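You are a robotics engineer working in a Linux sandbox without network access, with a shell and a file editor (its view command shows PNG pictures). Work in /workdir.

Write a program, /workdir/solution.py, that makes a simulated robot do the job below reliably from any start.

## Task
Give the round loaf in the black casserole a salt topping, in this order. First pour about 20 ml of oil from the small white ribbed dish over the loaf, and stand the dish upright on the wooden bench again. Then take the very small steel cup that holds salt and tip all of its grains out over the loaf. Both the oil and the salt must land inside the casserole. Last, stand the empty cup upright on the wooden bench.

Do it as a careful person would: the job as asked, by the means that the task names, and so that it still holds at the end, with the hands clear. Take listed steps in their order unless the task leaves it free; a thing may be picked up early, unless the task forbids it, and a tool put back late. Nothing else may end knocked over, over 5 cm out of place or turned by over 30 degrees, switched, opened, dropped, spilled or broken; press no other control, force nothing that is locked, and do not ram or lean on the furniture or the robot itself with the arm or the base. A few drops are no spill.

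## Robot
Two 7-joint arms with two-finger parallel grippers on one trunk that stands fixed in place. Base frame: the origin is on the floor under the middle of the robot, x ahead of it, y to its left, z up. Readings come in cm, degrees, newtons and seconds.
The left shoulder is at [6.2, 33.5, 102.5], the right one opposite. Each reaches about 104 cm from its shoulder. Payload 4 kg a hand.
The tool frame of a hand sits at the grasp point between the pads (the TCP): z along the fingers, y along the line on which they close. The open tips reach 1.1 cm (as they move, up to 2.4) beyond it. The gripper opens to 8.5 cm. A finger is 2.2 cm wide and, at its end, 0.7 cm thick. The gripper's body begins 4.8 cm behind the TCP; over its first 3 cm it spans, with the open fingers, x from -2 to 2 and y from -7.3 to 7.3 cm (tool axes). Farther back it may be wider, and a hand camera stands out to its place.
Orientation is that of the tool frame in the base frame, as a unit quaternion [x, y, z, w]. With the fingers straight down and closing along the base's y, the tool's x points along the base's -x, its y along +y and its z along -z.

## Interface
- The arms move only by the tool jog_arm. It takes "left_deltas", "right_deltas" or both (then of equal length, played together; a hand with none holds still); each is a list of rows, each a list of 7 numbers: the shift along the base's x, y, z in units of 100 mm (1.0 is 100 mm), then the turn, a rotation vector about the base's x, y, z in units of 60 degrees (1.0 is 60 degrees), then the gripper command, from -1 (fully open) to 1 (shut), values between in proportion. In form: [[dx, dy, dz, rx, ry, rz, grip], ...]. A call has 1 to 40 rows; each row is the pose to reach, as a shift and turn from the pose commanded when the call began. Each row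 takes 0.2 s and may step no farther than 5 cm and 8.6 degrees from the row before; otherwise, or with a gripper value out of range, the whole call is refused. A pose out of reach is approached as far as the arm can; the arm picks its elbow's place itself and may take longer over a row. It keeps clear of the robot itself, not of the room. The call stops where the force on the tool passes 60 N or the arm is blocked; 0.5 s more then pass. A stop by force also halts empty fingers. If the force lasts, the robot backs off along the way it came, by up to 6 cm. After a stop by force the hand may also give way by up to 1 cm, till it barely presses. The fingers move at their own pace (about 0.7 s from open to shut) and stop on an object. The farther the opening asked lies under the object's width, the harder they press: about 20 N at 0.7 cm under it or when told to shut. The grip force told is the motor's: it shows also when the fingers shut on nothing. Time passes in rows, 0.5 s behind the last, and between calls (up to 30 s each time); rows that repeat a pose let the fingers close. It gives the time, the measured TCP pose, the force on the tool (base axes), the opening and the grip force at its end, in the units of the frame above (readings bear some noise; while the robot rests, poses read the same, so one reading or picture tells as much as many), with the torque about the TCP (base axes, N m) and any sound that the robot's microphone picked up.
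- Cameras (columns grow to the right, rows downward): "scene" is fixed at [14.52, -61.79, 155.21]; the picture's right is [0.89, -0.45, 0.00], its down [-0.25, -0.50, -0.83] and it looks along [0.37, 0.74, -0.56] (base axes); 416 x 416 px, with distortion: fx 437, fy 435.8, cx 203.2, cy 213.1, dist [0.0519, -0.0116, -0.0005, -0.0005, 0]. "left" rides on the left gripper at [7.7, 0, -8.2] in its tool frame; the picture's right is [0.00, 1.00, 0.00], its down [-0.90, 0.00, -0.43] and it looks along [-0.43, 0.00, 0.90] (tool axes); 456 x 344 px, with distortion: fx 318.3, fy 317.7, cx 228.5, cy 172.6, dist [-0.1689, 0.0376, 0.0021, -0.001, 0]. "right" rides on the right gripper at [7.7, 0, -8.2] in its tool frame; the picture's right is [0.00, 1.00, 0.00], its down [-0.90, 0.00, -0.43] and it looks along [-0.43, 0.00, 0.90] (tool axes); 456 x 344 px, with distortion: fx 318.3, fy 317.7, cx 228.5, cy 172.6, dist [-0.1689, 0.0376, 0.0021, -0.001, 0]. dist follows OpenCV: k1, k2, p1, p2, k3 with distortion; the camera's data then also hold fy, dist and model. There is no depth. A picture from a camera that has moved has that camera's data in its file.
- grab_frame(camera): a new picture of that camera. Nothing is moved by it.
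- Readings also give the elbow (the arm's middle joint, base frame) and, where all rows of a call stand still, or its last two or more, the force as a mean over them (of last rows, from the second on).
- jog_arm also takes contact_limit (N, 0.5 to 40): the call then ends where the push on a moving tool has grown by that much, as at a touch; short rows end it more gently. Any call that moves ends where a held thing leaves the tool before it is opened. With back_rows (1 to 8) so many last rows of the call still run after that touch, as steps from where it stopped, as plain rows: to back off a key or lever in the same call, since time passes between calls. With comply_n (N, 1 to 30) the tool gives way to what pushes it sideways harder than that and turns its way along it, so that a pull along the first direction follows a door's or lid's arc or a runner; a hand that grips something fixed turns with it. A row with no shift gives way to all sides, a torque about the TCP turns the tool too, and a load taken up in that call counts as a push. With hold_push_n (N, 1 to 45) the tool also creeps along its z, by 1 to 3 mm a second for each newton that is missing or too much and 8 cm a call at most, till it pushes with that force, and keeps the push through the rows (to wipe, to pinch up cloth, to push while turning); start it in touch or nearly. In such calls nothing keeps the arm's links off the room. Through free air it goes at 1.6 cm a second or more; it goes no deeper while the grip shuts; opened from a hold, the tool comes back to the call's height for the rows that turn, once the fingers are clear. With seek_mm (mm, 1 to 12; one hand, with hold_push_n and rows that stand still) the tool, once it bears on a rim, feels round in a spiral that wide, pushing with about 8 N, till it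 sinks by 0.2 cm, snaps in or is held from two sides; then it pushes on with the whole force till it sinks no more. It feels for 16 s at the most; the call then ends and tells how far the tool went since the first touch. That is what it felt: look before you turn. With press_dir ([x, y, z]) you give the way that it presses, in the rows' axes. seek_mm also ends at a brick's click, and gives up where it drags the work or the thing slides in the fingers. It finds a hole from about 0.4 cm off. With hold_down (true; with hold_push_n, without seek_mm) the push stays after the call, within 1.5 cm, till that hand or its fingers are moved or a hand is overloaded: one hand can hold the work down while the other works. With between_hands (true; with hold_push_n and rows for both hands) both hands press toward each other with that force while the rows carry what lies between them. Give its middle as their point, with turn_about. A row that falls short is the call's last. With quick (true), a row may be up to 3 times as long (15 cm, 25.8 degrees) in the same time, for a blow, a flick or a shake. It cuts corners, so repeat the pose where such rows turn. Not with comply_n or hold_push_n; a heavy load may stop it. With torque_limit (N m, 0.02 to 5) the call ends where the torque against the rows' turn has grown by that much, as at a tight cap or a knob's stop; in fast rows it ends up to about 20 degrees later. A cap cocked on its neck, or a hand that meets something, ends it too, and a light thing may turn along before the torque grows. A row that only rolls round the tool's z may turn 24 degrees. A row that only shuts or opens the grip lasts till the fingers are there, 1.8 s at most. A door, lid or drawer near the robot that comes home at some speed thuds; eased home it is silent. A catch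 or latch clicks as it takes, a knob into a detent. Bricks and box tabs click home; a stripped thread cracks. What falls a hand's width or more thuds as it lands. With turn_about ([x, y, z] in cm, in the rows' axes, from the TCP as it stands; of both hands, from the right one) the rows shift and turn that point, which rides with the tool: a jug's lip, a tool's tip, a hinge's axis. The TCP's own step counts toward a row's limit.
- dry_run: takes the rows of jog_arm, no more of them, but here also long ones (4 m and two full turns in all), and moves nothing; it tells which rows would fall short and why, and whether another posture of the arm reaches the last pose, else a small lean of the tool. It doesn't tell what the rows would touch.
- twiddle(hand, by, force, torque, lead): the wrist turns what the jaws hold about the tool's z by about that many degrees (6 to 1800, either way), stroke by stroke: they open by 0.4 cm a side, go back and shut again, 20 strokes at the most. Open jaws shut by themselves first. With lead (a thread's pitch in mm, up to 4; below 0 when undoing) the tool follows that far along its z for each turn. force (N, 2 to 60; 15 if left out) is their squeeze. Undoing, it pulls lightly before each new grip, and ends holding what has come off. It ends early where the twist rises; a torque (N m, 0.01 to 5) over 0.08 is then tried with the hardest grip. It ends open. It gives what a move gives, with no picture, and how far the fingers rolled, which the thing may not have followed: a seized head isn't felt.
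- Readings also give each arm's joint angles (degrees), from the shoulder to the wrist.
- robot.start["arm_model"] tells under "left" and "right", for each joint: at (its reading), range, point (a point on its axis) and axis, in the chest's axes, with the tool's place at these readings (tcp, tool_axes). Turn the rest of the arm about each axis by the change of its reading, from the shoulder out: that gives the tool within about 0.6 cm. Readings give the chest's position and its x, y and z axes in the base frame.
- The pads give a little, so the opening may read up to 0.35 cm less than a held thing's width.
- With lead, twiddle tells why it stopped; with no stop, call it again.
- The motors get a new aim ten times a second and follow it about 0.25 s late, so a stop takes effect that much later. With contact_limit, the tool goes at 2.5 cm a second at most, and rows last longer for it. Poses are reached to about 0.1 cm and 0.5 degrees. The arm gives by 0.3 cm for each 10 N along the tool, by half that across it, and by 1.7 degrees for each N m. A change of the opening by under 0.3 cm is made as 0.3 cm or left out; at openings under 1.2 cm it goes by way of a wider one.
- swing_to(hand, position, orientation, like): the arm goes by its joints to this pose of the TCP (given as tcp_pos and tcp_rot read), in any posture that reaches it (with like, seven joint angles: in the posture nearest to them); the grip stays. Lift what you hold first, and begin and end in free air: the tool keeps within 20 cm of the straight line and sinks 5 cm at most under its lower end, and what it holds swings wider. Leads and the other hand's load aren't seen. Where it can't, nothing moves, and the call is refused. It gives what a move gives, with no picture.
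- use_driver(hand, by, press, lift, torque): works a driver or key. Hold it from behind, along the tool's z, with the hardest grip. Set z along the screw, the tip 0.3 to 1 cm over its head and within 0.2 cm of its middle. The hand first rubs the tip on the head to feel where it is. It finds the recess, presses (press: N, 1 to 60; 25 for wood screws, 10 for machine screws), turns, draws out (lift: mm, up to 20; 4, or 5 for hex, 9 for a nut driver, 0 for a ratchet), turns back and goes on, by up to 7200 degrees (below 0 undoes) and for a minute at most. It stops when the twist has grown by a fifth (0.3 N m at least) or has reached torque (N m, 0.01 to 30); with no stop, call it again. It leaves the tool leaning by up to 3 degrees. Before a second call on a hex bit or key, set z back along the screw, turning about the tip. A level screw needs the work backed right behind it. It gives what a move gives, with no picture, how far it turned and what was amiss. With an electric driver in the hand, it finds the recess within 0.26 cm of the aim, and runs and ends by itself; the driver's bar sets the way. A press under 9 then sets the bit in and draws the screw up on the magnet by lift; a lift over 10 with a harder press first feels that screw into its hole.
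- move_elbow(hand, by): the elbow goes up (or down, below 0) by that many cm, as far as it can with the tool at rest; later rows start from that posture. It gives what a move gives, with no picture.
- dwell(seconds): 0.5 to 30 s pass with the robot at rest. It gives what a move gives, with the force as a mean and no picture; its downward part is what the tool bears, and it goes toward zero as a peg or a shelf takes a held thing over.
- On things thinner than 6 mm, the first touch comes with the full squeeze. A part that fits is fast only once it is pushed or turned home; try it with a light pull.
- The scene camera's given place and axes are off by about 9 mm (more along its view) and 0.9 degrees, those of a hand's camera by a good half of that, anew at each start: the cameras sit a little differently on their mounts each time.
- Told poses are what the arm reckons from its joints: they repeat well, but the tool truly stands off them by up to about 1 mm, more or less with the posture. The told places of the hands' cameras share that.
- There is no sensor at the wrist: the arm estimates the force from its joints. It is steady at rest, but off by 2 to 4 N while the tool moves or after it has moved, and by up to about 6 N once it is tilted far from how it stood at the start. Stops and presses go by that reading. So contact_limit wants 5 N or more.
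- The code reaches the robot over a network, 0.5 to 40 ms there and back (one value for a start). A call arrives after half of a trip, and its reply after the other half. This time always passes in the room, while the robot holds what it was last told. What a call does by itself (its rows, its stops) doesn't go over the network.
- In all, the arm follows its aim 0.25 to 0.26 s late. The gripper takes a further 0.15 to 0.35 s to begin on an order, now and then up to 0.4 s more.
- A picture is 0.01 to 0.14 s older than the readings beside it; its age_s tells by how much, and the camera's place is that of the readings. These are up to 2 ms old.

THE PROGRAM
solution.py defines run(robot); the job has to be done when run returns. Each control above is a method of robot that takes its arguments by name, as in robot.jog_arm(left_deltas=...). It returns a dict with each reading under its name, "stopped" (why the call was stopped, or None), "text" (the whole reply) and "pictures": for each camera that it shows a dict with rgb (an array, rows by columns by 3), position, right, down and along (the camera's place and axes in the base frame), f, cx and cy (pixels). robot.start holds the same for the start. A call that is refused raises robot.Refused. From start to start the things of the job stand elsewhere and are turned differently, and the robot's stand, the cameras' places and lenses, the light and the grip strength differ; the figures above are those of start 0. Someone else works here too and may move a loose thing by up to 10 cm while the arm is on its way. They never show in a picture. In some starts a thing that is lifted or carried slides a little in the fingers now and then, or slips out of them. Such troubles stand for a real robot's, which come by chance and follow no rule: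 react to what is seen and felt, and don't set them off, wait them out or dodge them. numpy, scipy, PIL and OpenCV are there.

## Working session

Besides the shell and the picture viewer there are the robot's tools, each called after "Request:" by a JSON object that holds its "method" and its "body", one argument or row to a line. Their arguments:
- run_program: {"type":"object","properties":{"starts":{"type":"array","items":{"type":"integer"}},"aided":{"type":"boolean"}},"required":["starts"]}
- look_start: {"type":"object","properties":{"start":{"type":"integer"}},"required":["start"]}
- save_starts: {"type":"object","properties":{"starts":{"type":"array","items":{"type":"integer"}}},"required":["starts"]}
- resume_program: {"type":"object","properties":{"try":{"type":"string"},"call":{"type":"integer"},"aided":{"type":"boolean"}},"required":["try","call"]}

Start 0 reads:
clock: 0.0
left_tcp_pos: [34.6, 14.71, 123.26]
left_tcp_rot: [0.002, 1.0, 0.0, 0.0]
left_force: [0.0, 0.0, 0.0]
left_wrist_torque: [0.0, 0.0, 0.0]
left_grip_width: 8.51
left_grip_force: 0.0
left_joint angles: [25.7, 5.8, -7.9, 66.0, 0.9, 108.3, 146.9]
left_elbow: [10.0, 31.7, 144.29]
right_tcp_pos: [34.96, -13.9, 123.23]
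right_tcp_rot: [0.0, 1.0, 0.0, 0.0]
right_force: [0.0, 0.0, 0.0]
right_wrist_torque: [0.0, 0.0, 0.0]
right_grip_width: 8.51
right_grip_force: 0.2
right_joint angles: [30.1, 6.8, -3.9, 64.8, 0.5, 108.4, 146.3]
right_elbow: [10.5, -30.99, 144.29]
chest position: [0.0, -0.0, 102.49]
chest axes: [[1.0, -0.0002, 0.0], [0.0002, 1.0, 0.0], [0.0, 0.0, 1.0]]
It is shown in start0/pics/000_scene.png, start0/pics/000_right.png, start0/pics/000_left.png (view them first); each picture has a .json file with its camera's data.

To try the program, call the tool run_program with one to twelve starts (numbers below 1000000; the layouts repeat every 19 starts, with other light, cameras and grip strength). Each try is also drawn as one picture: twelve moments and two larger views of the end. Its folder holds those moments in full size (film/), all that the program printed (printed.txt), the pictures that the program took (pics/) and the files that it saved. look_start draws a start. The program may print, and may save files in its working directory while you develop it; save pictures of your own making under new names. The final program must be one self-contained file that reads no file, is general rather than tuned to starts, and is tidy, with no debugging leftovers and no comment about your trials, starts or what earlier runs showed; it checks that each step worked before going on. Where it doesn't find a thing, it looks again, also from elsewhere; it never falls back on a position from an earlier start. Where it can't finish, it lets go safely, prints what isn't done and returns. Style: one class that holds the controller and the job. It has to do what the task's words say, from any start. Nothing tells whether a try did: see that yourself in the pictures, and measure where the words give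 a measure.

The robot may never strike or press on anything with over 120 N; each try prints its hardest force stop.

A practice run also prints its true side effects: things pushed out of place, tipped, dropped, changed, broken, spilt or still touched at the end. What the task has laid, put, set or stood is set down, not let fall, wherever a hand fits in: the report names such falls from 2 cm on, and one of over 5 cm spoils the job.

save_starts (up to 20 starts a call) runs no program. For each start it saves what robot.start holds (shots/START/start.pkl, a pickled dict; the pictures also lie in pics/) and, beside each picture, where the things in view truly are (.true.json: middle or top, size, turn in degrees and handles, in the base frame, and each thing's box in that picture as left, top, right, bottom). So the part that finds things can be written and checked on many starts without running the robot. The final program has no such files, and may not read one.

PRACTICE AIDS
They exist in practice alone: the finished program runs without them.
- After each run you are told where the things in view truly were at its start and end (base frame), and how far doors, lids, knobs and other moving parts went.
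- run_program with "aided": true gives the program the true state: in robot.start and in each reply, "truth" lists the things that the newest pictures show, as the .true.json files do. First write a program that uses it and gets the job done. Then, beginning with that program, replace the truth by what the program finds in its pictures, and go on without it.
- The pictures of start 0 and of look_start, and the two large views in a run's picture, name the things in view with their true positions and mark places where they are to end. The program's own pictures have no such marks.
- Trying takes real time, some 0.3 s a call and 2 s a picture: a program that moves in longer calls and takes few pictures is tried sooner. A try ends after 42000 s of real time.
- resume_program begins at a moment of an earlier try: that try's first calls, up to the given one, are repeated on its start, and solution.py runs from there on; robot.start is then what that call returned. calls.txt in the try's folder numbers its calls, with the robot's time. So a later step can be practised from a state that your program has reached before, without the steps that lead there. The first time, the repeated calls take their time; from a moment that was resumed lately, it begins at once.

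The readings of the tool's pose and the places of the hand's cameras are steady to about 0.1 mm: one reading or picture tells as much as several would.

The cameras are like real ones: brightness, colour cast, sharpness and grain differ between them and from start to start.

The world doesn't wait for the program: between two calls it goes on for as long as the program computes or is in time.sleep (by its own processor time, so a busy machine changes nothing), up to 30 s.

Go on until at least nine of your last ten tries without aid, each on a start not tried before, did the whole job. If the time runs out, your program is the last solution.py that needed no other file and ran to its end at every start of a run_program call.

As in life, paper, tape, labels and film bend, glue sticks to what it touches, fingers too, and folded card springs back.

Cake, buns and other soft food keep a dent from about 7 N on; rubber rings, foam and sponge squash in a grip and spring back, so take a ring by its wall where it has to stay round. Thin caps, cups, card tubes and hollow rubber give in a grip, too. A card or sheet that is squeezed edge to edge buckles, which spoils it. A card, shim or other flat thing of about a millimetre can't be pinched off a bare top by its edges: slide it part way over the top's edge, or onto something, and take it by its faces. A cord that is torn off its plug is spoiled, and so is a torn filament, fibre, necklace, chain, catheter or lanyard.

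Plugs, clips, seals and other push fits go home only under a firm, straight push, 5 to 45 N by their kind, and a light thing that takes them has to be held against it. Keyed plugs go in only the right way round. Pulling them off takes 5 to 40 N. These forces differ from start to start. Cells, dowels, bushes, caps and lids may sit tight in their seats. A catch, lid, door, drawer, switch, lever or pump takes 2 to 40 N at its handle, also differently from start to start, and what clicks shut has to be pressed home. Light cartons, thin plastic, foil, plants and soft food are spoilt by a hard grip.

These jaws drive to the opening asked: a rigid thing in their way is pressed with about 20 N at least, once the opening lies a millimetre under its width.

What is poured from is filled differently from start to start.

```bash
cd /workdir; ls -laR . | head -50; cat start0/pics/*.json; nproc; free -g; python3 -c "import cv2, scipy, numpy, sys; print(cv2.__version__, scipy.__version__, numpy.__version__, sys.version)"; pip list 2>/dev/null
```

```text
.:
total 16
drwxr-xr-x  4 agent agent 4096 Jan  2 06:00 .
drwxr-xr-x 22 root  root  4096 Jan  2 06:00 ..
drwxr-xr-x  2 agent agent 4096 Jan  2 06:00 pics
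drwxr-xr-x  3 agent agent 4096 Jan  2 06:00 start0

./pics:
total 8
drwxr-xr-x 2 agent agent 4096 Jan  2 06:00 .
drwxr-xr-x 4 agent agent 4096 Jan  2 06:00 ..

./start0:
total 12
drwxr-xr-x 3 agent agent 4096 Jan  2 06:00 .
drwxr-xr-x 4 agent agent 4096 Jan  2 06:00 ..
drwxr-xr-x 2 agent agent 4096 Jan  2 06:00 pics

./start0/pics:
total 680
drwxr-xr-x 2 agent agent   4096 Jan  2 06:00 .
drwxr-xr-x 3 agent agent   4096 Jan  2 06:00 ..
-rw-r--r-- 1 agent agent    269 Jan  1  1970 000_left.json
-rw-r--r-- 1 agent agent 201608 Jan  1  1970 000_left.png
-rw-r--r-- 1 agent agent    272 Jan  1  1970 000_right.json
-rw-r--r-- 1 agent agent 191596 Jan  1  1970 000_right.png
-rw-r--r-- 1 agent agent    276 Jan  1  1970 000_scene.json
-rw-r--r-- 1 agent agent 274509 Jan  1  1970 000_scene.png
{"position": [26.99, 14.73, 131.22], "right": [0.0028, 1.0, 0.0017], "down": [0.903, -0.0032, 0.4298], "along": [0.4298, 0.0005, -0.903], "f": 318.3, "cx": 228.5, "cy": 172.6, "fy": 317.7, "dist": [-0.1689, 0.0376, 0.0021, -0.001, 0], "model": "radial", "age_s": 0.106}{"position": [27.24, -14.01, 131.42], "right": [-0.0003, 1.0, 0.0003], "down": [0.9027, 0.0002, 0.4303], "along": [0.4303, 0.0004, -0.9027], "f": 318.3, "cx": 228.5, "cy": 172.6, "fy": 317.7, "dist": [-0.1689, 0.0376, 0.0021, -0.001, 0], "model": "radial", "age_s": 0.121}{"position": [14.52, -61.79, 155.21], "right": [0.8938, -0.4484, 0.0], "down": [-0.2515, -0.5014, -0.8278], "along": [0.3712, 0.7399, -0.561], "f": 437.0, "cx": 203.2, "cy": 213.1, "fy": 435.8, "dist": [0.0519, -0.0116, -0.0005, -0.0005, 0], "model": "radial", "age_s": 0.129}2
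               total        used        free      shared  buff/cache   available
Mem:               3           0           3           0           0           3
Swap:              0           0           0
4.12.0 1.16.1 2.3.5 3.13.15 (main, Aug  5 2026, 12:25:43) [GCC 15.3.0]
```

View /workdir/start0/pics/000_scene.png

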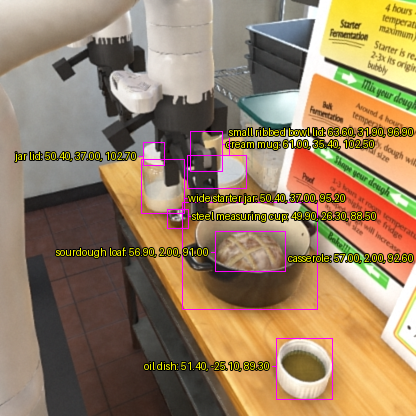

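View /workdir/start0/pics/000_right.png

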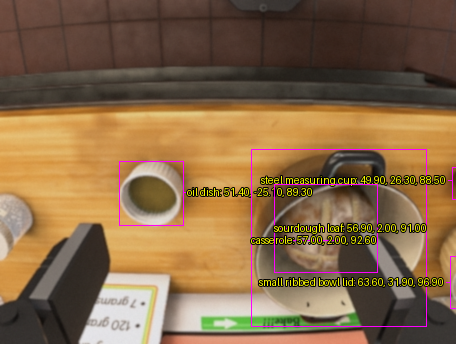

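View /workdir/start0/pics/000_left.png

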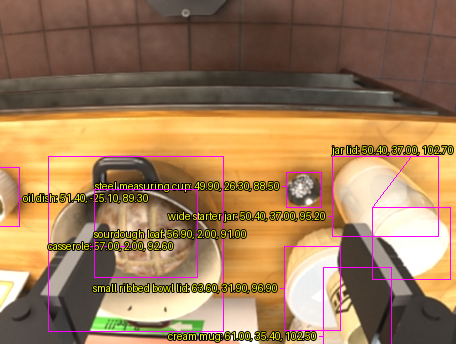

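Request:
{"method": "save_starts", "body": {
  "starts": [0,1,2,3,4,5,6,7,8,9,10,11,12,13,14,15,16,17,18]
}}

```text
shots/0: start.pkl, pics/000_scene.true.json, pics/000_right.true.json, pics/000_left.true.json
shots/1: start.pkl, pics/000_scene.true.json, pics/000_right.true.json, pics/000_left.true.json
shots/2: start.pkl, pics/000_scene.true.json, pics/000_right.true.json, pics/000_left.true.json
shots/3: start.pkl, pics/000_scene.true.json, pics/000_right.true.json, pics/000_left.true.json
shots/4: start.pkl, pics/000_scene.true.json, pics/000_right.true.json, pics/000_left.true.json
shots/5: start.pkl, pics/000_scene.true.json, pics/000_right.true.json, pics/000_left.true.json
shots/6: start.pkl, pics/000_scene.true.json, pics/000_right.true.json, pics/000_left.true.json
shots/7: start.pkl, pics/000_scene.true.json, pics/000_right.true.json, pics/000_left.true.json
shots/8: start.pkl, pics/000_scene.true.json, pics/000_right.true.json, pics/000_left.true.json
shots/9: start.pkl, pics/000_scene.true.json, pics/000_right.true.json, pics/000_left.true.json
shots/10: start.pkl, pics/000_scene.true.json, pics/000_right.true.json, pics/000_left.true.json
shots/11: start.pkl, pics/000_scene.true.json, pics/000_right.true.json, pics/000_left.true.json
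shots/12: start.pkl, pics/000_scene.true.json, pics/000_right.true.json, pics/000_left.true.json
shots/13: start.pkl, pics/000_scene.true.json, pics/000_right.true.json, pics/000_left.true.json
shots/14: start.pkl, pics/000_scene.true.json, pics/000_right.true.json, pics/000_left.true.json
shots/15: start.pkl, pics/000_scene.true.json, pics/000_right.true.json, pics/000_left.true.json
shots/16: start.pkl, pics/000_scene.true.json, pics/000_right.true.json, pics/000_left.true.json
shots/17: start.pkl, pics/000_scene.true.json, pics/000_right.true.json, pics/000_left.true.json
shots/18: start.pkl, pics/000_scene.true.json, pics/000_right.true.json, pics/000_left.true.json
```

```bash
cd /workdir; ls shots/0 shots/0/pics; cat shots/0/pics/000_scene.true.json; echo; cat shots/0/pics/000_left.true.json; python3 -c "
import pickle
d=pickle.load(open('shots/0/start.pkl','rb'))
for k,v in d.items():
    if k=='pictures':
        for c,p in v.items(): print(c,{a:(b.shape if a=='rgb' else b) for a,b in p.items()})
    else: print(k,repr(v))
"
```

```text
shots/0:
pics
start.pkl

shots/0/pics:
000_left.json
000_left.png
000_left.true.json
000_right.json
000_right.png
000_right.true.json
000_scene.json
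000_scene.png
000_scene.true.json
{"time_s": 0.0, "things": [{"name": "oil dish", "centre": [51.4, -25.1, 89.3], "size": [9.0, 8.8, 4.6], "yaw": -65.0, "tilt": 0, "foot_top_z": [87.0, 91.6], "box": [276, 338, 332, 399]}, {"name": "casserole", "centre": [57.0, 2.0, 92.6], "size": [30.8, 24.3, 11.1], "yaw": 0.0, "tilt": 0, "foot_top_z": [87.0, 98.1], "handles": [[71.5, 2.0, 96.5], [42.5, 2.0, 96.5]], "box": [182, 202, 317, 309]}, {"name": "steel measuring cup", "centre": [49.9, 26.3, 88.5], "size": [5.4, 5.3, 3.1], "yaw": -107.0, "tilt": 0, "foot_top_z": [87.0, 90.1], "box": [167, 209, 188, 228]}, {"name": "jar lid", "centre": [50.4, 37.0, 102.7], "size": [9.0, 9.0, 2.2], "yaw": -90.0, "tilt": 0, "foot_top_z": [101.7, 103.8], "box": [143, 142, 164, 165]}, {"name": "cream mug", "centre": [61.0, 35.4, 102.5], "size": [12.3, 8.4, 9.8], "yaw": 100.0, "tilt": 0, "foot_top_z": [97.6, 107.4], "handles": [[60.1, 40.7, 103.2]], "box": [190, 131, 222, 171]}, {"name": "wide starter jar", "centre": [50.4, 37.0, 95.2], "size": [11.2, 10.9, 16.5], "yaw": -90.0, "tilt": 0, "foot_top_z": [87.0, 103.5], "box": [141, 159, 184, 213]}, {"name": "sourdough loaf", "centre": [56.9, 2.0, 91.0], "corners": [[64.7, 4.9, 89.5], [54.8, 9.4, 89.0], [49.4, -1.3, 89.3], [59.3, -5.8, 89.5]], "top_z": 96.0, "box": [215, 231, 285, 271]}, {"name": "small ribbed bowl lid", "centre": [63.6, 31.9, 96.9], "size": [16.5, 16.5, 1.3], "yaw": -90.0, "tilt": 0, "foot_top_z": [96.3, 97.6], "box": [187, 155, 246, 188]}]}
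{"time_s": 0.0, "things": [{"name": "oil dish", "centre": [51.4, -25.1, 89.3], "size": [9.0, 8.8, 4.6], "yaw": -65.0, "tilt": 0, "foot_top_z": [87.0, 91.6], "box": [-15, 167, 19, 226]}, {"name": "casserole", "centre": [57.0, 2.0, 92.6], "size": [30.8, 24.3, 11.1], "yaw": 0.0, "tilt": 0, "foot_top_z": [87.0, 98.1], "handles": [[71.5, 2.0, 96.5], [42.5, 2.0, 96.5]], "box": [48, 156, 223, 331]}, {"name": "steel measuring cup", "centre": [49.9, 26.3, 88.5], "size": [5.4, 5.3, 3.1], "yaw": -107.0, "tilt": 0, "foot_top_z": [87.0, 90.1], "box": [286, 172, 321, 207]}, {"name": "jar lid", "centre": [50.4, 37.0, 102.7], "size": [9.0, 9.0, 2.2], "yaw": -90.0, "tilt": 0, "foot_top_z": [101.7, 103.8], "box": [372, 207, 450, 279]}, {"name": "cream mug", "centre": [61.0, 35.4, 102.5], "size": [12.3, 8.4, 9.8], "yaw": 100.0, "tilt": 0, "foot_top_z": [97.6, 107.4], "handles": [[60.1, 40.7, 103.2]], "box": [323, 267, 391, 360]}, {"name": "wide starter jar", "centre": [50.4, 37.0, 95.2], "size": [11.2, 10.9, 16.5], "yaw": -90.0, "tilt": 0, "foot_top_z": [87.0, 103.5], "box": [332, 156, 438, 236]}, {"name": "sourdough loaf", "centre": [56.9, 2.0, 91.0], "corners": [[64.7, 4.9, 89.5], [54.8, 9.4, 89.0], [49.4, -1.3, 89.3], [59.3, -5.8, 89.5]], "top_z": 96.0, "box": [94, 189, 197, 277]}, {"name": "small ribbed bowl lid", "centre": [63.6, 31.9, 96.9], "size": [16.5, 16.5, 1.3], "yaw": -90.0, "tilt": 0, "foot_top_z": [96.3, 97.6], "box": [284, 246, 340, 330]}]}stopped None
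text 'clock: 0.0\nleft_tcp_pos: [34.6, 14.71, 123.26]\nleft_tcp_rot: [0.002, 1.0, 0.0, 0.0]\nleft_force: [0.0, 0.0, 0.0]\nleft_wrist_torque: [0.0, 0.0, 0.0]\nleft_grip_width: 8.51\nleft_grip_force: 0.0\nleft_joint angles: [25.7, 5.8, -7.9, 66.0, 0.9, 108.3, 146.9]\nleft_elbow: [10.0, 31.7, 144.29]\nright_tcp_pos: [34.96, -13.9, 123.23]\nright_tcp_rot: [0.0, 1.0, 0.0, 0.0]\nright_force: [0.0, 0.0, 0.0]\nright_wrist_torque: [0.0, 0.0, 0.0]\nright_grip_width: 8.51\nright_grip_force: 0.2\nright_joint angles: [30.1, 6.8, -3.9, 64.8, 0.5, 108.4, 146.3]\nright_elbow: [10.5, -30.99, 144.29]\nchest position: [0.0, -0.0, 102.49]\nchest axes: [[1.0, -0.0002, 0.0], [0.0002, 1.0, 0.0], [0.0, 0.0, 1.0]]'
clock 0.0
left_tcp_pos [34.6, 14.71, 123.26]
left_tcp_rot [0.002, 1.0, 0.0, 0.0]
left_force [0.0, 0.0, 0.0]
left_wrist_torque [0.0, 0.0, 0.0]
left_grip_width 8.51
left_grip_force 0.0
left_joint angles [25.7, 5.8, -7.9, 66.0, 0.9, 108.3, 146.9]
left_elbow [10.0, 31.7, 144.29]
right_tcp_pos [34.96, -13.9, 123.23]
right_tcp_rot [0.0, 1.0, 0.0, 0.0]
right_force [0.0, 0.0, 0.0]
right_wrist_torque [0.0, 0.0, 0.0]
right_grip_width 8.51
right_grip_force 0.2
right_joint angles [30.1, 6.8, -3.9, 64.8, 0.5, 108.4, 146.3]
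right_elbow [10.5, -30.99, 144.29]
chest position [0.0, -0.0, 102.49]
chest axes [[1.0, -0.0002, 0.0], [0.0002, 1.0, 0.0], [0.0, 0.0, 1.0]]
scene {'position': array([ 14.52, -61.79, 155.21]), 'right': array([ 0.8938, -0.4484,  0.    ]), 'down': array([-0.2515, -0.5014, -0.8278]), 'along': array([ 0.3712,  0.7399, -0.561 ]), 'f': 437.0, 'cx': 203.2, 'cy': 213.1, 'fy': 435.8, 'dist': array([ 0.0519, -0.0116, -0.0005, -0.0005,  0.    ]), 'model': 'radial', 'age_s': 0.129, 'rgb': (416, 416, 3)}
right {'position': array([ 27.24, -14.01, 131.42]), 'right': array([-3.e-04,  1.e+00,  3.e-04]), 'down': array([9.027e-01, 2.000e-04, 4.303e-01]), 'along': array([ 4.303e-01,  4.000e-04, -9.027e-01]), 'f': 318.3, 'cx': 228.5, 'cy': 172.6, 'fy': 317.7, 'dist': array([-0.1689,  0.0376,  0.0021, -0.001 ,  0.    ]), 'model': 'radial', 'age_s': 0.121, 'rgb': (344, 456, 3)}
left {'position': array([ 26.99,  14.73, 131.22]), 'right': array([0.0028, 1.    , 0.0017]), 'down': array([ 0.903 , -0.0032,  0.4298]), 'along': array([ 4.298e-01,  5.000e-04, -9.030e-01]), 'f': 318.3, 'cx': 228.5, 'cy': 172.6, 'fy': 317.7, 'dist': array([-0.1689,  0.0376,  0.0021, -0.001 ,  0.    ]), 'model': 'radial', 'age_s': 0.106, 'rgb': (344, 456, 3)}
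arm_model {'left': {'at': [25.69, 5.84, -7.93, 65.98, 0.87, 108.26, 146.87], 'range': [[-175.0, 175.0], [-126.0, 126.0], [-175.0, 175.0], [2.0, 145.0], [-175.0, 175.0], [-117.0, 117.0], [-175.0, 175.0]], 'point': [[6.0, 33.0, -12.84], [6.23, 33.48, 0.0], [8.44, 33.13, 20.93], [10.02, 31.67, 41.87], [26.21, 20.27, 48.4], [34.61, 14.73, 51.71], [34.59, 14.72, 34.96]], 'axis': [[0.0, 0.0, -1.0], [0.4335, 0.9011, 0.0], [0.0917, -0.0441, 0.9948], [0.553, 0.833, -0.014], [0.7937, -0.5217, 0.3128], [0.5491, 0.8357, 0.0004], [-0.0002, 0.0006, -1.0]], 'slides': [False, False, False, False, False, False, False], 'tcp': [34.59, 14.73, 20.76], 'tool_axes': [[-1.0, 0.0031, 0.0002], [0.0031, 1.0, 0.0006], [-0.0002, 0.0006, -1.0]]}, 'right': {'at': [30.05, 6.79, -3.86, 64.84, 0.52, 108.4, 146.28], 'range': [[-175.0, 175.0], [-126.0, 126.0], [-175.0, 175.0], [2.0, 145.0], [-175.0, 175.0], [-117.0, 117.0], [-175.0, 175.0]], 'point': [[6.0, -33.0, -12.84], [6.27, -33.47, 0.0], [8.74, -32.77, 20.89], [10.54, -31.0, 41.79], [26.63, -19.48, 48.37], [34.98, -13.89, 51.71], [34.97, -13.88, 34.96]], 'axis': [[0.0, 0.0, 1.0], [-0.5008, 0.8656, 0.0], [-0.1023, -0.0592, -0.993], [-0.5576, 0.8301, 0.008], [-0.7891, -0.527, -0.3155], [-0.5552, 0.8317, -0.0006], [-0.0002, 0.0007, 1.0]], 'slides': [False, False, False, False, False, False, False], 'tcp': [34.97, -13.89, 20.76], 'tool_axes': [[-1.0, -0.0001, -0.0002], [-0.0001, 1.0, -0.0007], [0.0002, -0.0007, -1.0]]}}
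```

```bash
cd /workdir; mkdir -p dev; cat > dev/summ.py <<'E'
import pickle, json, numpy as np, cv2, sys
S=range(19)
for s in S:
    d=pickle.load(open(f'shots/{s}/start.pkl','rb'))
    T={}
    for c in ('scene','left','right'):
        for t in json.load(open(f'shots/{s}/pics/000_{c}.true.json'))['things']:
            T[t['name']]=t
    print('---',s,d['left_tcp_pos'],d['right_tcp_pos'],d['chest position'], d['pictures']['scene']['position'], d['pictures']['left']['f'],d['pictures']['left']['rgb'].shape, d['pictures']['scene']['rgb'].shape)
    for n,t in T.items():
        print('   ',n,t['centre'],t.get('size'),t.get('yaw'),t.get('foot_top_z',t.get('top_z')))
rows=[]
for s in S:
    d=pickle.load(open(f'shots/{s}/start.pkl','rb'))
    ims=[cv2.resize(d['pictures'][c]['rgb'],(456,344) if c!='scene' else (344,344)) for c in ('scene','right','left')]
    r=np.hstack(ims).copy(); cv2.putText(r,str(s),(5,25),0,1,(255,0,255),2)
    rows.append(r)
for i in range(0,19,4):
    cv2.imwrite(f'dev/sheet{i//4}.png',np.vstack(rows[i:i+4])[:,:,::-1])
E
python3 dev/summ.py
```

```text
--- 0 [34.6, 14.71, 123.26] [34.96, -13.9, 123.23] [0.0, -0.0, 102.49] [ 14.52 -61.79 155.21] 318.3 (344, 456, 3) (416, 416, 3)
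    oil dish [51.4, -25.1, 89.3] [9.0, 8.8, 4.6] -65.0 [87.0, 91.6]
    casserole [57.0, 2.0, 92.6] [30.8, 24.3, 11.1] 0.0 [87.0, 98.1]
    steel measuring cup [49.9, 26.3, 88.5] [5.4, 5.3, 3.1] -107.0 [87.0, 90.1]
    jar lid [50.4, 37.0, 102.7] [9.0, 9.0, 2.2] -90.0 [101.7, 103.8]
    cream mug [61.0, 35.4, 102.5] [12.3, 8.4, 9.8] 100.0 [97.6, 107.4]
    wide starter jar [50.4, 37.0, 95.2] [11.2, 10.9, 16.5] -90.0 [87.0, 103.5]
    sourdough loaf [56.9, 2.0, 91.0] None None 96.0
    small ribbed bowl lid [63.6, 31.9, 96.9] [16.5, 16.5, 1.3] -90.0 [96.3, 97.6]
--- 1 [32.98, 18.17, 123.24] [37.15, -6.04, 123.24] [0.01, -0.01, 102.48] [ 39.29 -65.39 153.48] 318.3 (344, 456, 3) (416, 416, 3)
    oil dish [55.7, -13.8, 89.3] [9.0, 8.8, 4.6] -70.0 [87.0, 91.6]
    casserole [52.0, 7.0, 92.6] [30.8, 24.3, 11.1] 0.0 [87.0, 98.1]
    steel measuring cup [40.4, 31.0, 88.5] [5.4, 5.3, 3.1] 25.0 [87.0, 90.1]
    jar lid [45.4, 42.0, 102.7] [9.0, 9.0, 2.2] -90.0 [101.7, 103.8]
    sourdough loaf [51.9, 7.0, 91.0] None None 96.0
    cream mug [56.0, 40.4, 102.5] [12.3, 8.4, 9.8] 100.0 [97.6, 107.4]
    process poster board [74.7, 0.6, 123.0] [49.4, 0.5, 72.4] -90.0 [87.0, 159.0]
    wide starter jar [45.4, 42.0, 95.2] [11.2, 10.9, 16.5] -90.0 [87.0, 103.5]
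    small ribbed bowl lid [58.6, 36.9, 96.9] [16.5, 16.5, 1.3] -90.0 [96.3, 97.6]
    small ribbed bowl [58.6, 36.9, 92.2] [15.6, 15.6, 10.3] -90.0 [87.0, 97.3]
--- 2 [30.12, 22.47, 123.24] [36.97, -6.95, 123.25] [-0.0, -0.01, 102.48] [ 56.04  52.41 175.97] 318.3 (344, 456, 3) (416, 416, 3)
    oil dish [49.5, -16.2, 89.3] [9.0, 8.8, 4.6] -139.0 [87.0, 91.6]
    casserole [57.0, 12.0, 92.6] [30.8, 24.3, 11.1] 0.0 [87.0, 98.1]Traceback (most recent call last):
  File "/workdir/dev/summ.py", line 11, in <module>
    print('   ',n,t['centre'],t.get('size'),t.get('yaw'),t.get('foot_top_z',t.get('top_z')))
                  ~^^^^^^^^^^
KeyError: 'centre'
```

```bash
cd /workdir; sed -i "s/t\['centre'\]/t.get('centre',t)/" dev/summ.py; python3 dev/summ.py
```

```text
--- 0 [34.6, 14.71, 123.26] [34.96, -13.9, 123.23] [0.0, -0.0, 102.49] [ 14.52 -61.79 155.21] 318.3 (344, 456, 3) (416, 416, 3)
    oil dish [51.4, -25.1, 89.3] [9.0, 8.8, 4.6] -65.0 [87.0, 91.6]
    casserole [57.0, 2.0, 92.6] [30.8, 24.3, 11.1] 0.0 [87.0, 98.1]
    steel measuring cup [49.9, 26.3, 88.5] [5.4, 5.3, 3.1] -107.0 [87.0, 90.1]
    jar lid [50.4, 37.0, 102.7] [9.0, 9.0, 2.2] -90.0 [101.7, 103.8]
    cream mug [61.0, 35.4, 102.5] [12.3, 8.4, 9.8] 100.0 [97.6, 107.4]
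    wide starter jar [50.4, 37.0, 95.2] [11.2, 10.9, 16.5] -90.0 [87.0, 103.5]
    sourdough loaf [56.9, 2.0, 91.0] None None 96.0
    small ribbed bowl lid [63.6, 31.9, 96.9] [16.5, 16.5, 1.3] -90.0 [96.3, 97.6]
--- 1 [32.98, 18.17, 123.24] [37.15, -6.04, 123.24] [0.01, -0.01, 102.48] [ 39.29 -65.39 153.48] 318.3 (344, 456, 3) (416, 416, 3)
    oil dish [55.7, -13.8, 89.3] [9.0, 8.8, 4.6] -70.0 [87.0, 91.6]
    casserole [52.0, 7.0, 92.6] [30.8, 24.3, 11.1] 0.0 [87.0, 98.1]
    steel measuring cup [40.4, 31.0, 88.5] [5.4, 5.3, 3.1] 25.0 [87.0, 90.1]
    jar lid [45.4, 42.0, 102.7] [9.0, 9.0, 2.2] -90.0 [101.7, 103.8]
    sourdough loaf [51.9, 7.0, 91.0] None None 96.0
    cream mug [56.0, 40.4, 102.5] [12.3, 8.4, 9.8] 100.0 [97.6, 107.4]
    process poster board [74.7, 0.6, 123.0] [49.4, 0.5, 72.4] -90.0 [87.0, 159.0]
    wide starter jar [45.4, 42.0, 95.2] [11.2, 10.9, 16.5] -90.0 [87.0, 103.5]
    small ribbed bowl lid [58.6, 36.9, 96.9] [16.5, 16.5, 1.3] -90.0 [96.3, 97.6]
    small ribbed bowl [58.6, 36.9, 92.2] [15.6, 15.6, 10.3] -90.0 [87.0, 97.3]
--- 2 [30.12, 22.47, 123.24] [36.97, -6.95, 123.25] [-0.0, -0.01, 102.48] [ 56.04  52.41 175.97] 318.3 (344, 456, 3) (416, 416, 3)
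    oil dish [49.5, -16.2, 89.3] [9.0, 8.8, 4.6] -139.0 [87.0, 91.6]
    casserole [57.0, 12.0, 92.6] [30.8, 24.3, 11.1] 0.0 [87.0, 98.1]
    timber bench {'name': 'timber bench', 'top': [63.0, -50.0, 87.0], 'size': [240.0, 40.0], 'yaw': -90.0} [240.0, 40.0] -90.0 None
    steel measuring cup [43.4, 28.9, 88.5] [5.4, 5.3, 3.1] -82.0 [87.0, 90.1]
    jar lid [50.4, 47.0, 102.7] [9.0, 9.0, 2.2] -90.0 [101.7, 103.8]
    sourdough loaf [56.9, 12.0, 91.0] None None 96.0
    wide starter jar [50.4, 47.0, 95.2] [11.2, 10.9, 16.5] -90.0 [87.0, 103.5]
    cream mug [61.0, 45.4, 102.5] [12.3, 8.4, 9.8] 100.0 [97.6, 107.4]
    process poster board [79.7, 5.6, 123.0] [49.4, 0.5, 72.4] -90.0 [87.0, 159.0]
--- 3 [35.44, 12.54, 123.25] [34.83, -14.25, 123.25] [-0.01, 0.0, 102.49] [ 40.68  59.79 165.42] 318.3 (344, 456, 3) (416, 416, 3)
    oil dish [40.7, -22.7, 89.3] [9.0, 8.8, 4.6] 35.0 [87.0, 91.6]
    casserole [52.0, 2.0, 92.6] [30.8, 24.3, 11.1] 0.0 [87.0, 98.1]
    timber bench {'name': 'timber bench', 'top': [58.0, -60.0, 87.0], 'size': [240.0, 40.0], 'yaw': -90.0} [240.0, 40.0] -90.0 None
    steel measuring cup [41.9, 24.4, 88.5] [5.4, 5.3, 3.1] -80.0 [87.0, 90.1]
    jar lid [45.4, 37.0, 102.7] [9.0, 9.0, 2.2] -90.0 [101.7, 103.8]
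    cream mug [56.0, 35.4, 102.5] [12.3, 8.4, 9.8] 100.0 [97.6, 107.4]
    sourdough loaf [51.9, 2.0, 91.0] None None 96.0
    wide starter jar [45.4, 37.0, 95.2] [11.2, 10.9, 16.5] -90.0 [87.0, 103.5]
    small ribbed bowl lid [58.6, 31.9, 96.9] [16.5, 16.5, 1.3] -90.0 [96.3, 97.6]
    process poster board [74.7, -4.4, 123.0] [49.4, 0.5, 72.4] -90.0 [87.0, 159.0]
    small ribbed bowl [58.6, 31.9, 92.2] [15.6, 15.6, 10.3] -90.0 [87.0, 97.3]
--- 4 [32.84, 18.3, 123.27] [34.67, -14.62, 123.21] [-0.01, -0.01, 102.49] [ 59.91  56.04 177.82] 318.3 (344, 456, 3) (416, 416, 3)
    oil dish [53.2, -35.3, 89.3] [9.0, 8.8, 4.6] -103.0 [87.0, 91.6]
    casserole [57.0, 7.0, 92.6] [30.8, 24.3, 11.1] 0.0 [87.0, 98.1]
    timber bench {'name': 'timber bench', 'top': [63.0, -55.0, 87.0], 'size': [240.0, 40.0], 'yaw': -90.0} [240.0, 40.0] -90.0 None
    steel measuring cup [45.6, 31.2, 88.5] [5.4, 5.3, 3.1] -121.0 [87.0, 90.1]
    jar lid [50.4, 42.0, 102.7] [9.0, 9.0, 2.2] -90.0 [101.7, 103.8]
    cream mug [61.0, 40.4, 102.5] [12.3, 8.4, 9.8] 100.0 [97.6, 107.4]
    wide starter jar [50.4, 42.0, 95.2] [11.2, 10.9, 16.5] -90.0 [87.0, 103.5]
    sourdough loaf [56.9, 7.0, 91.0] None None 96.0
    small ribbed bowl lid [63.6, 36.9, 96.9] [16.5, 16.5, 1.3] -90.0 [96.3, 97.6]
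--- 5 [33.4, 17.29, 123.28] [34.86, -14.24, 123.33] [-0.0, 0.0, 102.46] [ 86.67  44.4  168.78] 318.3 (344, 456, 3) (416, 416, 3)
    oil dish [49.5, -24.8, 89.3] [9.0, 8.8, 4.6] 97.0 [87.0, 91.6]
    casserole [62.0, 7.0, 92.6] [30.8, 24.3, 11.1] 0.0 [87.0, 98.1]
    steel measuring cup [58.1, 24.6, 88.5] [5.4, 5.3, 3.1] 179.0 [87.0, 90.1]
    jar lid [55.4, 42.0, 102.7] [9.0, 9.0, 2.2] -90.0 [101.7, 103.8]
    wide starter jar [55.4, 42.0, 95.2] [11.2, 10.9, 16.5] -90.0 [87.0, 103.5]
    sourdough loaf [61.9, 7.0, 91.0] None None 96.0
    cream mug [66.0, 40.4, 102.5] [12.3, 8.4, 9.8] 100.0 [97.6, 107.4]
--- 6 [33.57, 17.02, 123.21] [36.89, -7.07, 123.19] [-0.0, -0.0, 102.47] [ 76.52  43.39 179.11] 318.3 (344, 456, 3) (416, 416, 3)
    oil dish [53.7, -16.2, 89.3] [9.0, 8.8, 4.6] 116.0 [87.0, 91.6]
    casserole [52.0, 7.0, 92.6] [30.8, 24.3, 11.1] 0.0 [87.0, 98.1]
    steel measuring cup [42.7, 31.0, 88.5] [5.4, 5.3, 3.1] -136.0 [87.0, 90.1]
    jar lid [45.4, 42.0, 102.7] [9.0, 9.0, 2.2] -90.0 [101.7, 103.8]
    sourdough loaf [51.9, 7.0, 91.0] None None 96.0
    cream mug [56.0, 40.4, 102.5] [12.3, 8.4, 9.8] 100.0 [97.6, 107.4]
    process poster board [74.7, 0.6, 123.0] [49.4, 0.5, 72.4] -90.0 [87.0, 159.0]
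    wide starter jar [45.4, 42.0, 95.2] [11.2, 10.9, 16.5] -90.0 [87.0, 103.5]
    small ribbed bowl lid [58.6, 36.9, 96.9] [16.5, 16.5, 1.3] -90.0 [96.3, 97.6]
    small ribbed bowl [58.6, 36.9, 92.2] [15.6, 15.6, 10.3] -90.0 [87.0, 97.3]
--- 7 [32.01, 19.72, 125.69] [35.22, -13.31, 123.21] [0.01, 0.0, 102.48] [ 71.31  67.52 168.11] 318.3 (344, 456, 3) (416, 416, 3)
    oil dish [66.5, -24.2, 89.3] [9.0, 8.8, 4.6] 135.0 [87.0, 91.6]
    casserole [62.0, 12.0, 92.6] [30.8, 24.3, 11.1] 0.0 [87.0, 98.1]
    timber bench {'name': 'timber bench', 'top': [68.0, -50.0, 87.0], 'size': [240.0, 40.0], 'yaw': -90.0} [240.0, 40.0] -90.0 None
    steel measuring cup [55.7, 31.8, 88.5] [5.4, 5.3, 3.1] 111.0 [87.0, 90.1]
    jar lid [55.4, 47.0, 102.7] [9.0, 9.0, 2.2] -90.0 [101.7, 103.8]
--- 8 [33.72, 16.56, 123.32] [35.9, -11.14, 123.28] [-0.01, -0.0, 102.5] [ 87.81  60.   153.77] 318.3 (344, 456, 3) (416, 416, 3)
    oil dish [47.8, -18.9, 89.3] [9.0, 8.8, 4.6] -61.0 [87.0, 91.6]
    casserole [57.0, 7.0, 92.6] [30.8, 24.3, 11.1] 0.0 [87.0, 98.1]
    steel measuring cup [43.2, 30.5, 88.5] [5.4, 5.3, 3.1] 85.0 [87.0, 90.1]
    jar lid [50.4, 42.0, 102.7] [9.0, 9.0, 2.2] -90.0 [101.7, 103.8]
    sourdough loaf [56.9, 7.0, 91.0] None None 96.0
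    cream mug [61.0, 40.4, 102.5] [12.3, 8.4, 9.8] 100.0 [97.6, 107.4]
    wide starter jar [50.4, 42.0, 95.2] [11.2, 10.9, 16.5] -90.0 [87.0, 103.5]
    small ribbed bowl lid [63.6, 36.9, 96.9] [16.5, 16.5, 1.3] -90.0 [96.3, 97.6]
--- 9 [33.27, 17.6, 123.19] [35.25, -13.13, 123.28] [0.0, -0.0, 102.5] [ 69.36  40.85 180.23] 318.3 (344, 456, 3) (416, 416, 3)
    oil dish [46.9, -30.5, 89.3] [9.0, 8.8, 4.6] -110.0 [87.0, 91.6]
    casserole [57.0, 7.0, 92.6] [30.8, 24.3, 11.1] 0.0 [87.0, 98.1]
    steel measuring cup [46.4, 26.0, 88.5] [5.4, 5.3, 3.1] -11.0 [87.0, 90.1]
    jar lid [50.4, 42.0, 102.7] [9.0, 9.0, 2.2] -90.0 [101.7, 103.8]
    cream mug [61.0, 40.4, 102.5] [12.3, 8.4, 9.8] 100.0 [97.6, 107.4]
    sourdough loaf [56.9, 7.0, 91.0] None None 96.0
    wide starter jar [50.4, 42.0, 95.2] [11.2, 10.9, 16.5] -90.0 [87.0, 103.5]
    small ribbed bowl lid [63.6, 36.9, 96.9] [16.5, 16.5, 1.3] -90.0 [96.3, 97.6]
--- 10 [31.2, 21.13, 123.21] [36.39, -9.48, 123.22] [0.0, -0.01, 102.47] [ 62.02  52.08 174.01] 318.3 (344, 456, 3) (416, 416, 3)
    oil dish [42.7, -10.2, 89.3] [9.0, 8.8, 4.6] 78.0 [87.0, 91.6]
    casserole [52.0, 12.0, 92.6] [30.8, 24.3, 11.1] 0.0 [87.0, 98.1]
    timber bench {'name': 'timber bench', 'top': [58.0, -50.0, 87.0], 'size': [240.0, 40.0], 'yaw': -90.0} [240.0, 40.0] -90.0 None
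    steel measuring cup [38.6, 30.7, 88.5] [5.4, 5.3, 3.1] -95.0 [87.0, 90.1]
    jar lid [45.4, 47.0, 102.7] [9.0, 9.0, 2.2] -90.0 [101.7, 103.8]
    sourdough loaf [51.9, 12.0, 91.0] None None 96.0
    cream mug [56.0, 45.4, 102.5] [12.3, 8.4, 9.8] 100.0 [97.6, 107.4]
    process poster board [74.7, 5.6, 123.0] [49.4, 0.5, 72.4] -90.0 [87.0, 159.0]
    wide starter jar [45.4, 47.0, 95.2] [11.2, 10.9, 16.5] -90.0 [87.0, 103.5]
    recipe sign [71.6, -27.7, 104.0] [26.4, 12.7, 34.0] -90.0 [87.0, 121.0]
    small ribbed bowl lid [58.6, 41.9, 96.9] [16.5, 16.5, 1.3] -90.0 [96.3, 97.6]
--- 11 [32.47, 18.96, 123.24] [36.62, -8.65, 125.51] [0.0, -0.01, 102.49] [ 79.79  44.99 177.65] 318.3 (344, 456, 3) (416, 416, 3)
    oil dish [60.6, -25.1, 89.3] [9.0, 8.8, 4.6] -148.0 [87.0, 91.6]
    casserole [57.0, 7.0, 92.6] [30.8, 24.3, 11.1] 0.0 [87.0, 98.1]
    timber bench {'name': 'timber bench', 'top': [63.0, -55.0, 87.0], 'size': [240.0, 40.0], 'yaw': -90.0} [240.0, 40.0] -90.0 None
    steel measuring cup [50.4, 26.2, 88.5] [5.4, 5.3, 3.1] 39.0 [87.0, 90.1]
    jar lid [50.4, 42.0, 102.7] [9.0, 9.0, 2.2] -90.0 [101.7, 103.8]
    cream mug [61.0, 40.4, 102.5] [12.3, 8.4, 9.8] 100.0 [97.6, 107.4]
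    wide starter jar [50.4, 42.0, 95.2] [11.2, 10.9, 16.5] -90.0 [87.0, 103.5]
    sourdough loaf [56.9, 7.0, 91.0] None None 96.0
    process poster board [79.7, 0.6, 123.0] [49.4, 0.5, 72.4] -90.0 [87.0, 159.0]
    small ribbed bowl lid [63.6, 36.9, 96.9] [16.5, 16.5, 1.3] -90.0 [96.3, 97.6]
--- 12 [32.61, 18.73, 123.25] [35.03, -13.65, 123.24] [0.02, 0.01, 102.48] [ 81.45  47.3  177.33] 318.3 (344, 456, 3) (416, 416, 3)
    oil dish [57.7, -32.5, 89.3] [9.0, 8.8, 4.6] -161.0 [87.0, 91.6]
    casserole [52.0, 7.0, 92.6] [30.8, 24.3, 11.1] 0.0 [87.0, 98.1]
    timber bench {'name': 'timber bench', 'top': [58.0, -55.0, 87.0], 'size': [240.0, 40.0], 'yaw': -90.0} [240.0, 40.0] -90.0 None
    steel measuring cup [44.0, 30.1, 88.5] [5.4, 5.3, 3.1] 78.0 [87.0, 90.1]
    jar lid [45.4, 42.0, 102.7] [9.0, 9.0, 2.2] -90.0 [101.7, 103.8]
    cream mug [56.0, 40.4, 102.5] [12.3, 8.4, 9.8] 100.0 [97.6, 107.4]
    sourdough loaf [51.9, 7.0, 91.0] None None 96.0
    wide starter jar [45.4, 42.0, 95.2] [11.2, 10.9, 16.5] -90.0 [87.0, 103.5]
    small ribbed bowl lid [58.6, 36.9, 96.9] [16.5, 16.5, 1.3] -90.0 [96.3, 97.6]
    process poster board [74.7, 0.6, 123.0] [49.4, 0.5, 72.4] -90.0 [87.0, 159.0]
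    recipe sign [71.6, -32.7, 104.0] [26.4, 12.7, 34.0] -90.0 [87.0, 121.0]
    small ribbed bowl [58.6, 36.9, 92.2] [15.6, 15.6, 10.3] -90.0 [87.0, 97.3]
--- 13 [30.5, 22.1, 123.19] [36.34, -9.56, 123.26] [0.01, -0.0, 102.49] [ 91.44  59.1  162.44] 318.3 (344, 456, 3) (416, 416, 3)
    oil dish [60.3, -7.9, 89.3] [9.0, 8.8, 4.6] -53.0 [87.0, 91.6]
    casserole [57.0, 12.0, 92.6] [30.8, 24.3, 11.1] 0.0 [87.0, 98.1]
    steel measuring cup [49.6, 32.5, 88.5] [5.4, 5.3, 3.1] 57.0 [87.0, 90.1]
    jar lid [50.4, 47.0, 102.7] [9.0, 9.0, 2.2] -90.0 [101.7, 103.8]
    sourdough loaf [56.9, 12.0, 91.0] None None 96.0
    wide starter jar [50.4, 47.0, 95.2] [11.2, 10.9, 16.5] -90.0 [87.0, 103.5]
    cream mug [61.0, 45.4, 102.5] [12.3, 8.4, 9.8] 100.0 [97.6, 107.4]
--- 14 [34.7, 14.52, 123.24] [34.65, -14.73, 123.26] [-0.0, 0.0, 102.5] [ 53.48  61.04 158.25] 318.3 (344, 456, 3) (416, 416, 3)
    oil dish [60.6, -29.9, 89.3] [9.0, 8.8, 4.6] 116.0 [87.0, 91.6]
    casserole [62.0, 2.0, 92.6] [30.8, 24.3, 11.1] 0.0 [87.0, 98.1]
    timber bench {'name': 'timber bench', 'top': [68.0, -60.0, 87.0], 'size': [240.0, 40.0], 'yaw': -90.0} [240.0, 40.0] -90.0 None
    steel measuring cup [61.4, 19.3, 88.5] [5.4, 5.3, 3.1] 22.0 [87.0, 90.1]
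    jar lid [55.4, 37.0, 102.7] [9.0, 9.0, 2.2] -90.0 [101.7, 103.8]
    wide starter jar [55.4, 37.0, 95.2] [11.2, 10.9, 16.5] -90.0 [87.0, 103.5]
    cream mug [66.0, 35.4, 102.5] [12.3, 8.4, 9.8] 100.0 [97.6, 107.4]
    sourdough loaf [61.9, 2.0, 91.0] None None 96.0
--- 15 [31.32, 20.89, 123.23] [36.17, -10.34, 123.24] [-0.01, 0.0, 102.48] [ 55.4   50.45 175.26] 318.3 (344, 456, 3) (416, 416, 3)
    oil dish [47.7, -20.2, 89.3] [9.0, 8.8, 4.6] -180.0 [87.0, 91.6]
    casserole [57.0, 7.0, 92.6] [30.8, 24.3, 11.1] 0.0 [87.0, 98.1]
    timber bench {'name': 'timber bench', 'top': [63.0, -55.0, 87.0], 'size': [240.0, 40.0], 'yaw': -90.0} [240.0, 40.0] -90.0 None
    steel measuring cup [42.2, 26.5, 88.5] [5.4, 5.3, 3.1] -4.0 [87.0, 90.1]
    jar lid [50.4, 42.0, 102.7] [9.0, 9.0, 2.2] -90.0 [101.7, 103.8]
    wide starter jar [50.4, 42.0, 95.2] [11.2, 10.9, 16.5] -90.0 [87.0, 103.5]
    cream mug [61.0, 40.4, 102.5] [12.3, 8.4, 9.8] 100.0 [97.6, 107.4]
    sourdough loaf [56.9, 7.0, 91.0] None None 96.0
    small ribbed bowl lid [63.6, 36.9, 96.9] [16.5, 16.5, 1.3] -90.0 [96.3, 97.6]
    process poster board [79.7, 0.6, 123.0] [49.4, 0.5, 72.4] -90.0 [87.0, 159.0]
--- 16 [30.42, 22.18, 123.21] [37.15, -5.85, 123.26] [-0.01, 0.0, 102.48] [ 80.44 -48.5  202.89] 318.3 (344, 456, 3) (416, 416, 3)
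    oil dish [55.1, -7.3, 89.3] [9.0, 8.8, 4.6] -94.0 [87.0, 91.6]
    casserole [57.0, 12.0, 92.6] [30.8, 24.3, 11.1] 0.0 [87.0, 98.1]
    steel measuring cup [45.0, 35.0, 88.5] [5.4, 5.3, 3.1] 113.0 [87.0, 90.1]
    jar lid [50.4, 47.0, 102.7] [9.0, 9.0, 2.2] -90.0 [101.7, 103.8]
    sourdough loaf [56.9, 12.0, 91.0] None None 96.0
    wide starter jar [50.4, 47.0, 95.2] [11.2, 10.9, 16.5] -90.0 [87.0, 103.5]
    cream mug [61.0, 45.4, 102.5] [12.3, 8.4, 9.8] 100.0 [97.6, 107.4]
    process poster board [79.7, 5.6, 123.0] [49.4, 0.5, 72.4] -90.0 [87.0, 159.0]
--- 17 [34.17, 15.57, 123.25] [36.56, -8.71, 125.69] [-0.0, 0.03, 102.48] [ 52.52  68.08 158.18] 318.3 (344, 456, 3) (416, 416, 3)
    oil dish [57.0, -27.0, 89.3] [9.0, 8.8, 4.6] 93.0 [87.0, 91.6]
    casserole [57.0, 7.0, 92.6] [30.8, 24.3, 11.1] 0.0 [87.0, 98.1]
    timber bench {'name': 'timber bench', 'top': [63.0, -55.0, 87.0], 'size': [240.0, 40.0], 'yaw': -90.0} [240.0, 40.0] -90.0 None
    steel measuring cup [46.8, 25.1, 88.5] [5.4, 5.3, 3.1] 74.0 [87.0, 90.1]
    jar lid [50.4, 42.0, 102.7] [9.0, 9.0, 2.2] -90.0 [101.7, 103.8]
    sourdough loaf [56.9, 7.0, 91.0] None None 96.0
    cream mug [61.0, 40.4, 102.5] [12.3, 8.4, 9.8] 100.0 [97.6, 107.4]
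    wide starter jar [50.4, 42.0, 95.2] [11.2, 10.9, 16.5] -90.0 [87.0, 103.5]
    process poster board [79.7, 0.6, 123.0] [49.4, 0.5, 72.4] -90.0 [87.0, 159.0]
    small ribbed bowl lid [63.6, 36.9, 96.9] [16.5, 16.5, 1.3] -90.0 [96.3, 97.6]
--- 18 [32.26, 19.35, 126.71] [34.87, -14.08, 123.21] [-0.01, 0.0, 102.47] [ 76.86 -58.23 161.74] 318.3 (344, 456, 3) (416, 416, 3)
    oil dish [63.7, -17.0, 89.3] [9.0, 8.8, 4.6] 137.0 [87.0, 91.6]
    casserole [62.0, 7.0, 92.6] [30.8, 24.3, 11.1] 0.0 [87.0, 98.1]
    steel measuring cup [50.2, 25.3, 88.5] [5.4, 5.3, 3.1] -13.0 [87.0, 90.1]
    jar lid [55.4, 42.0, 102.7] [9.0, 9.0, 2.2] -90.0 [101.7, 103.8]
```

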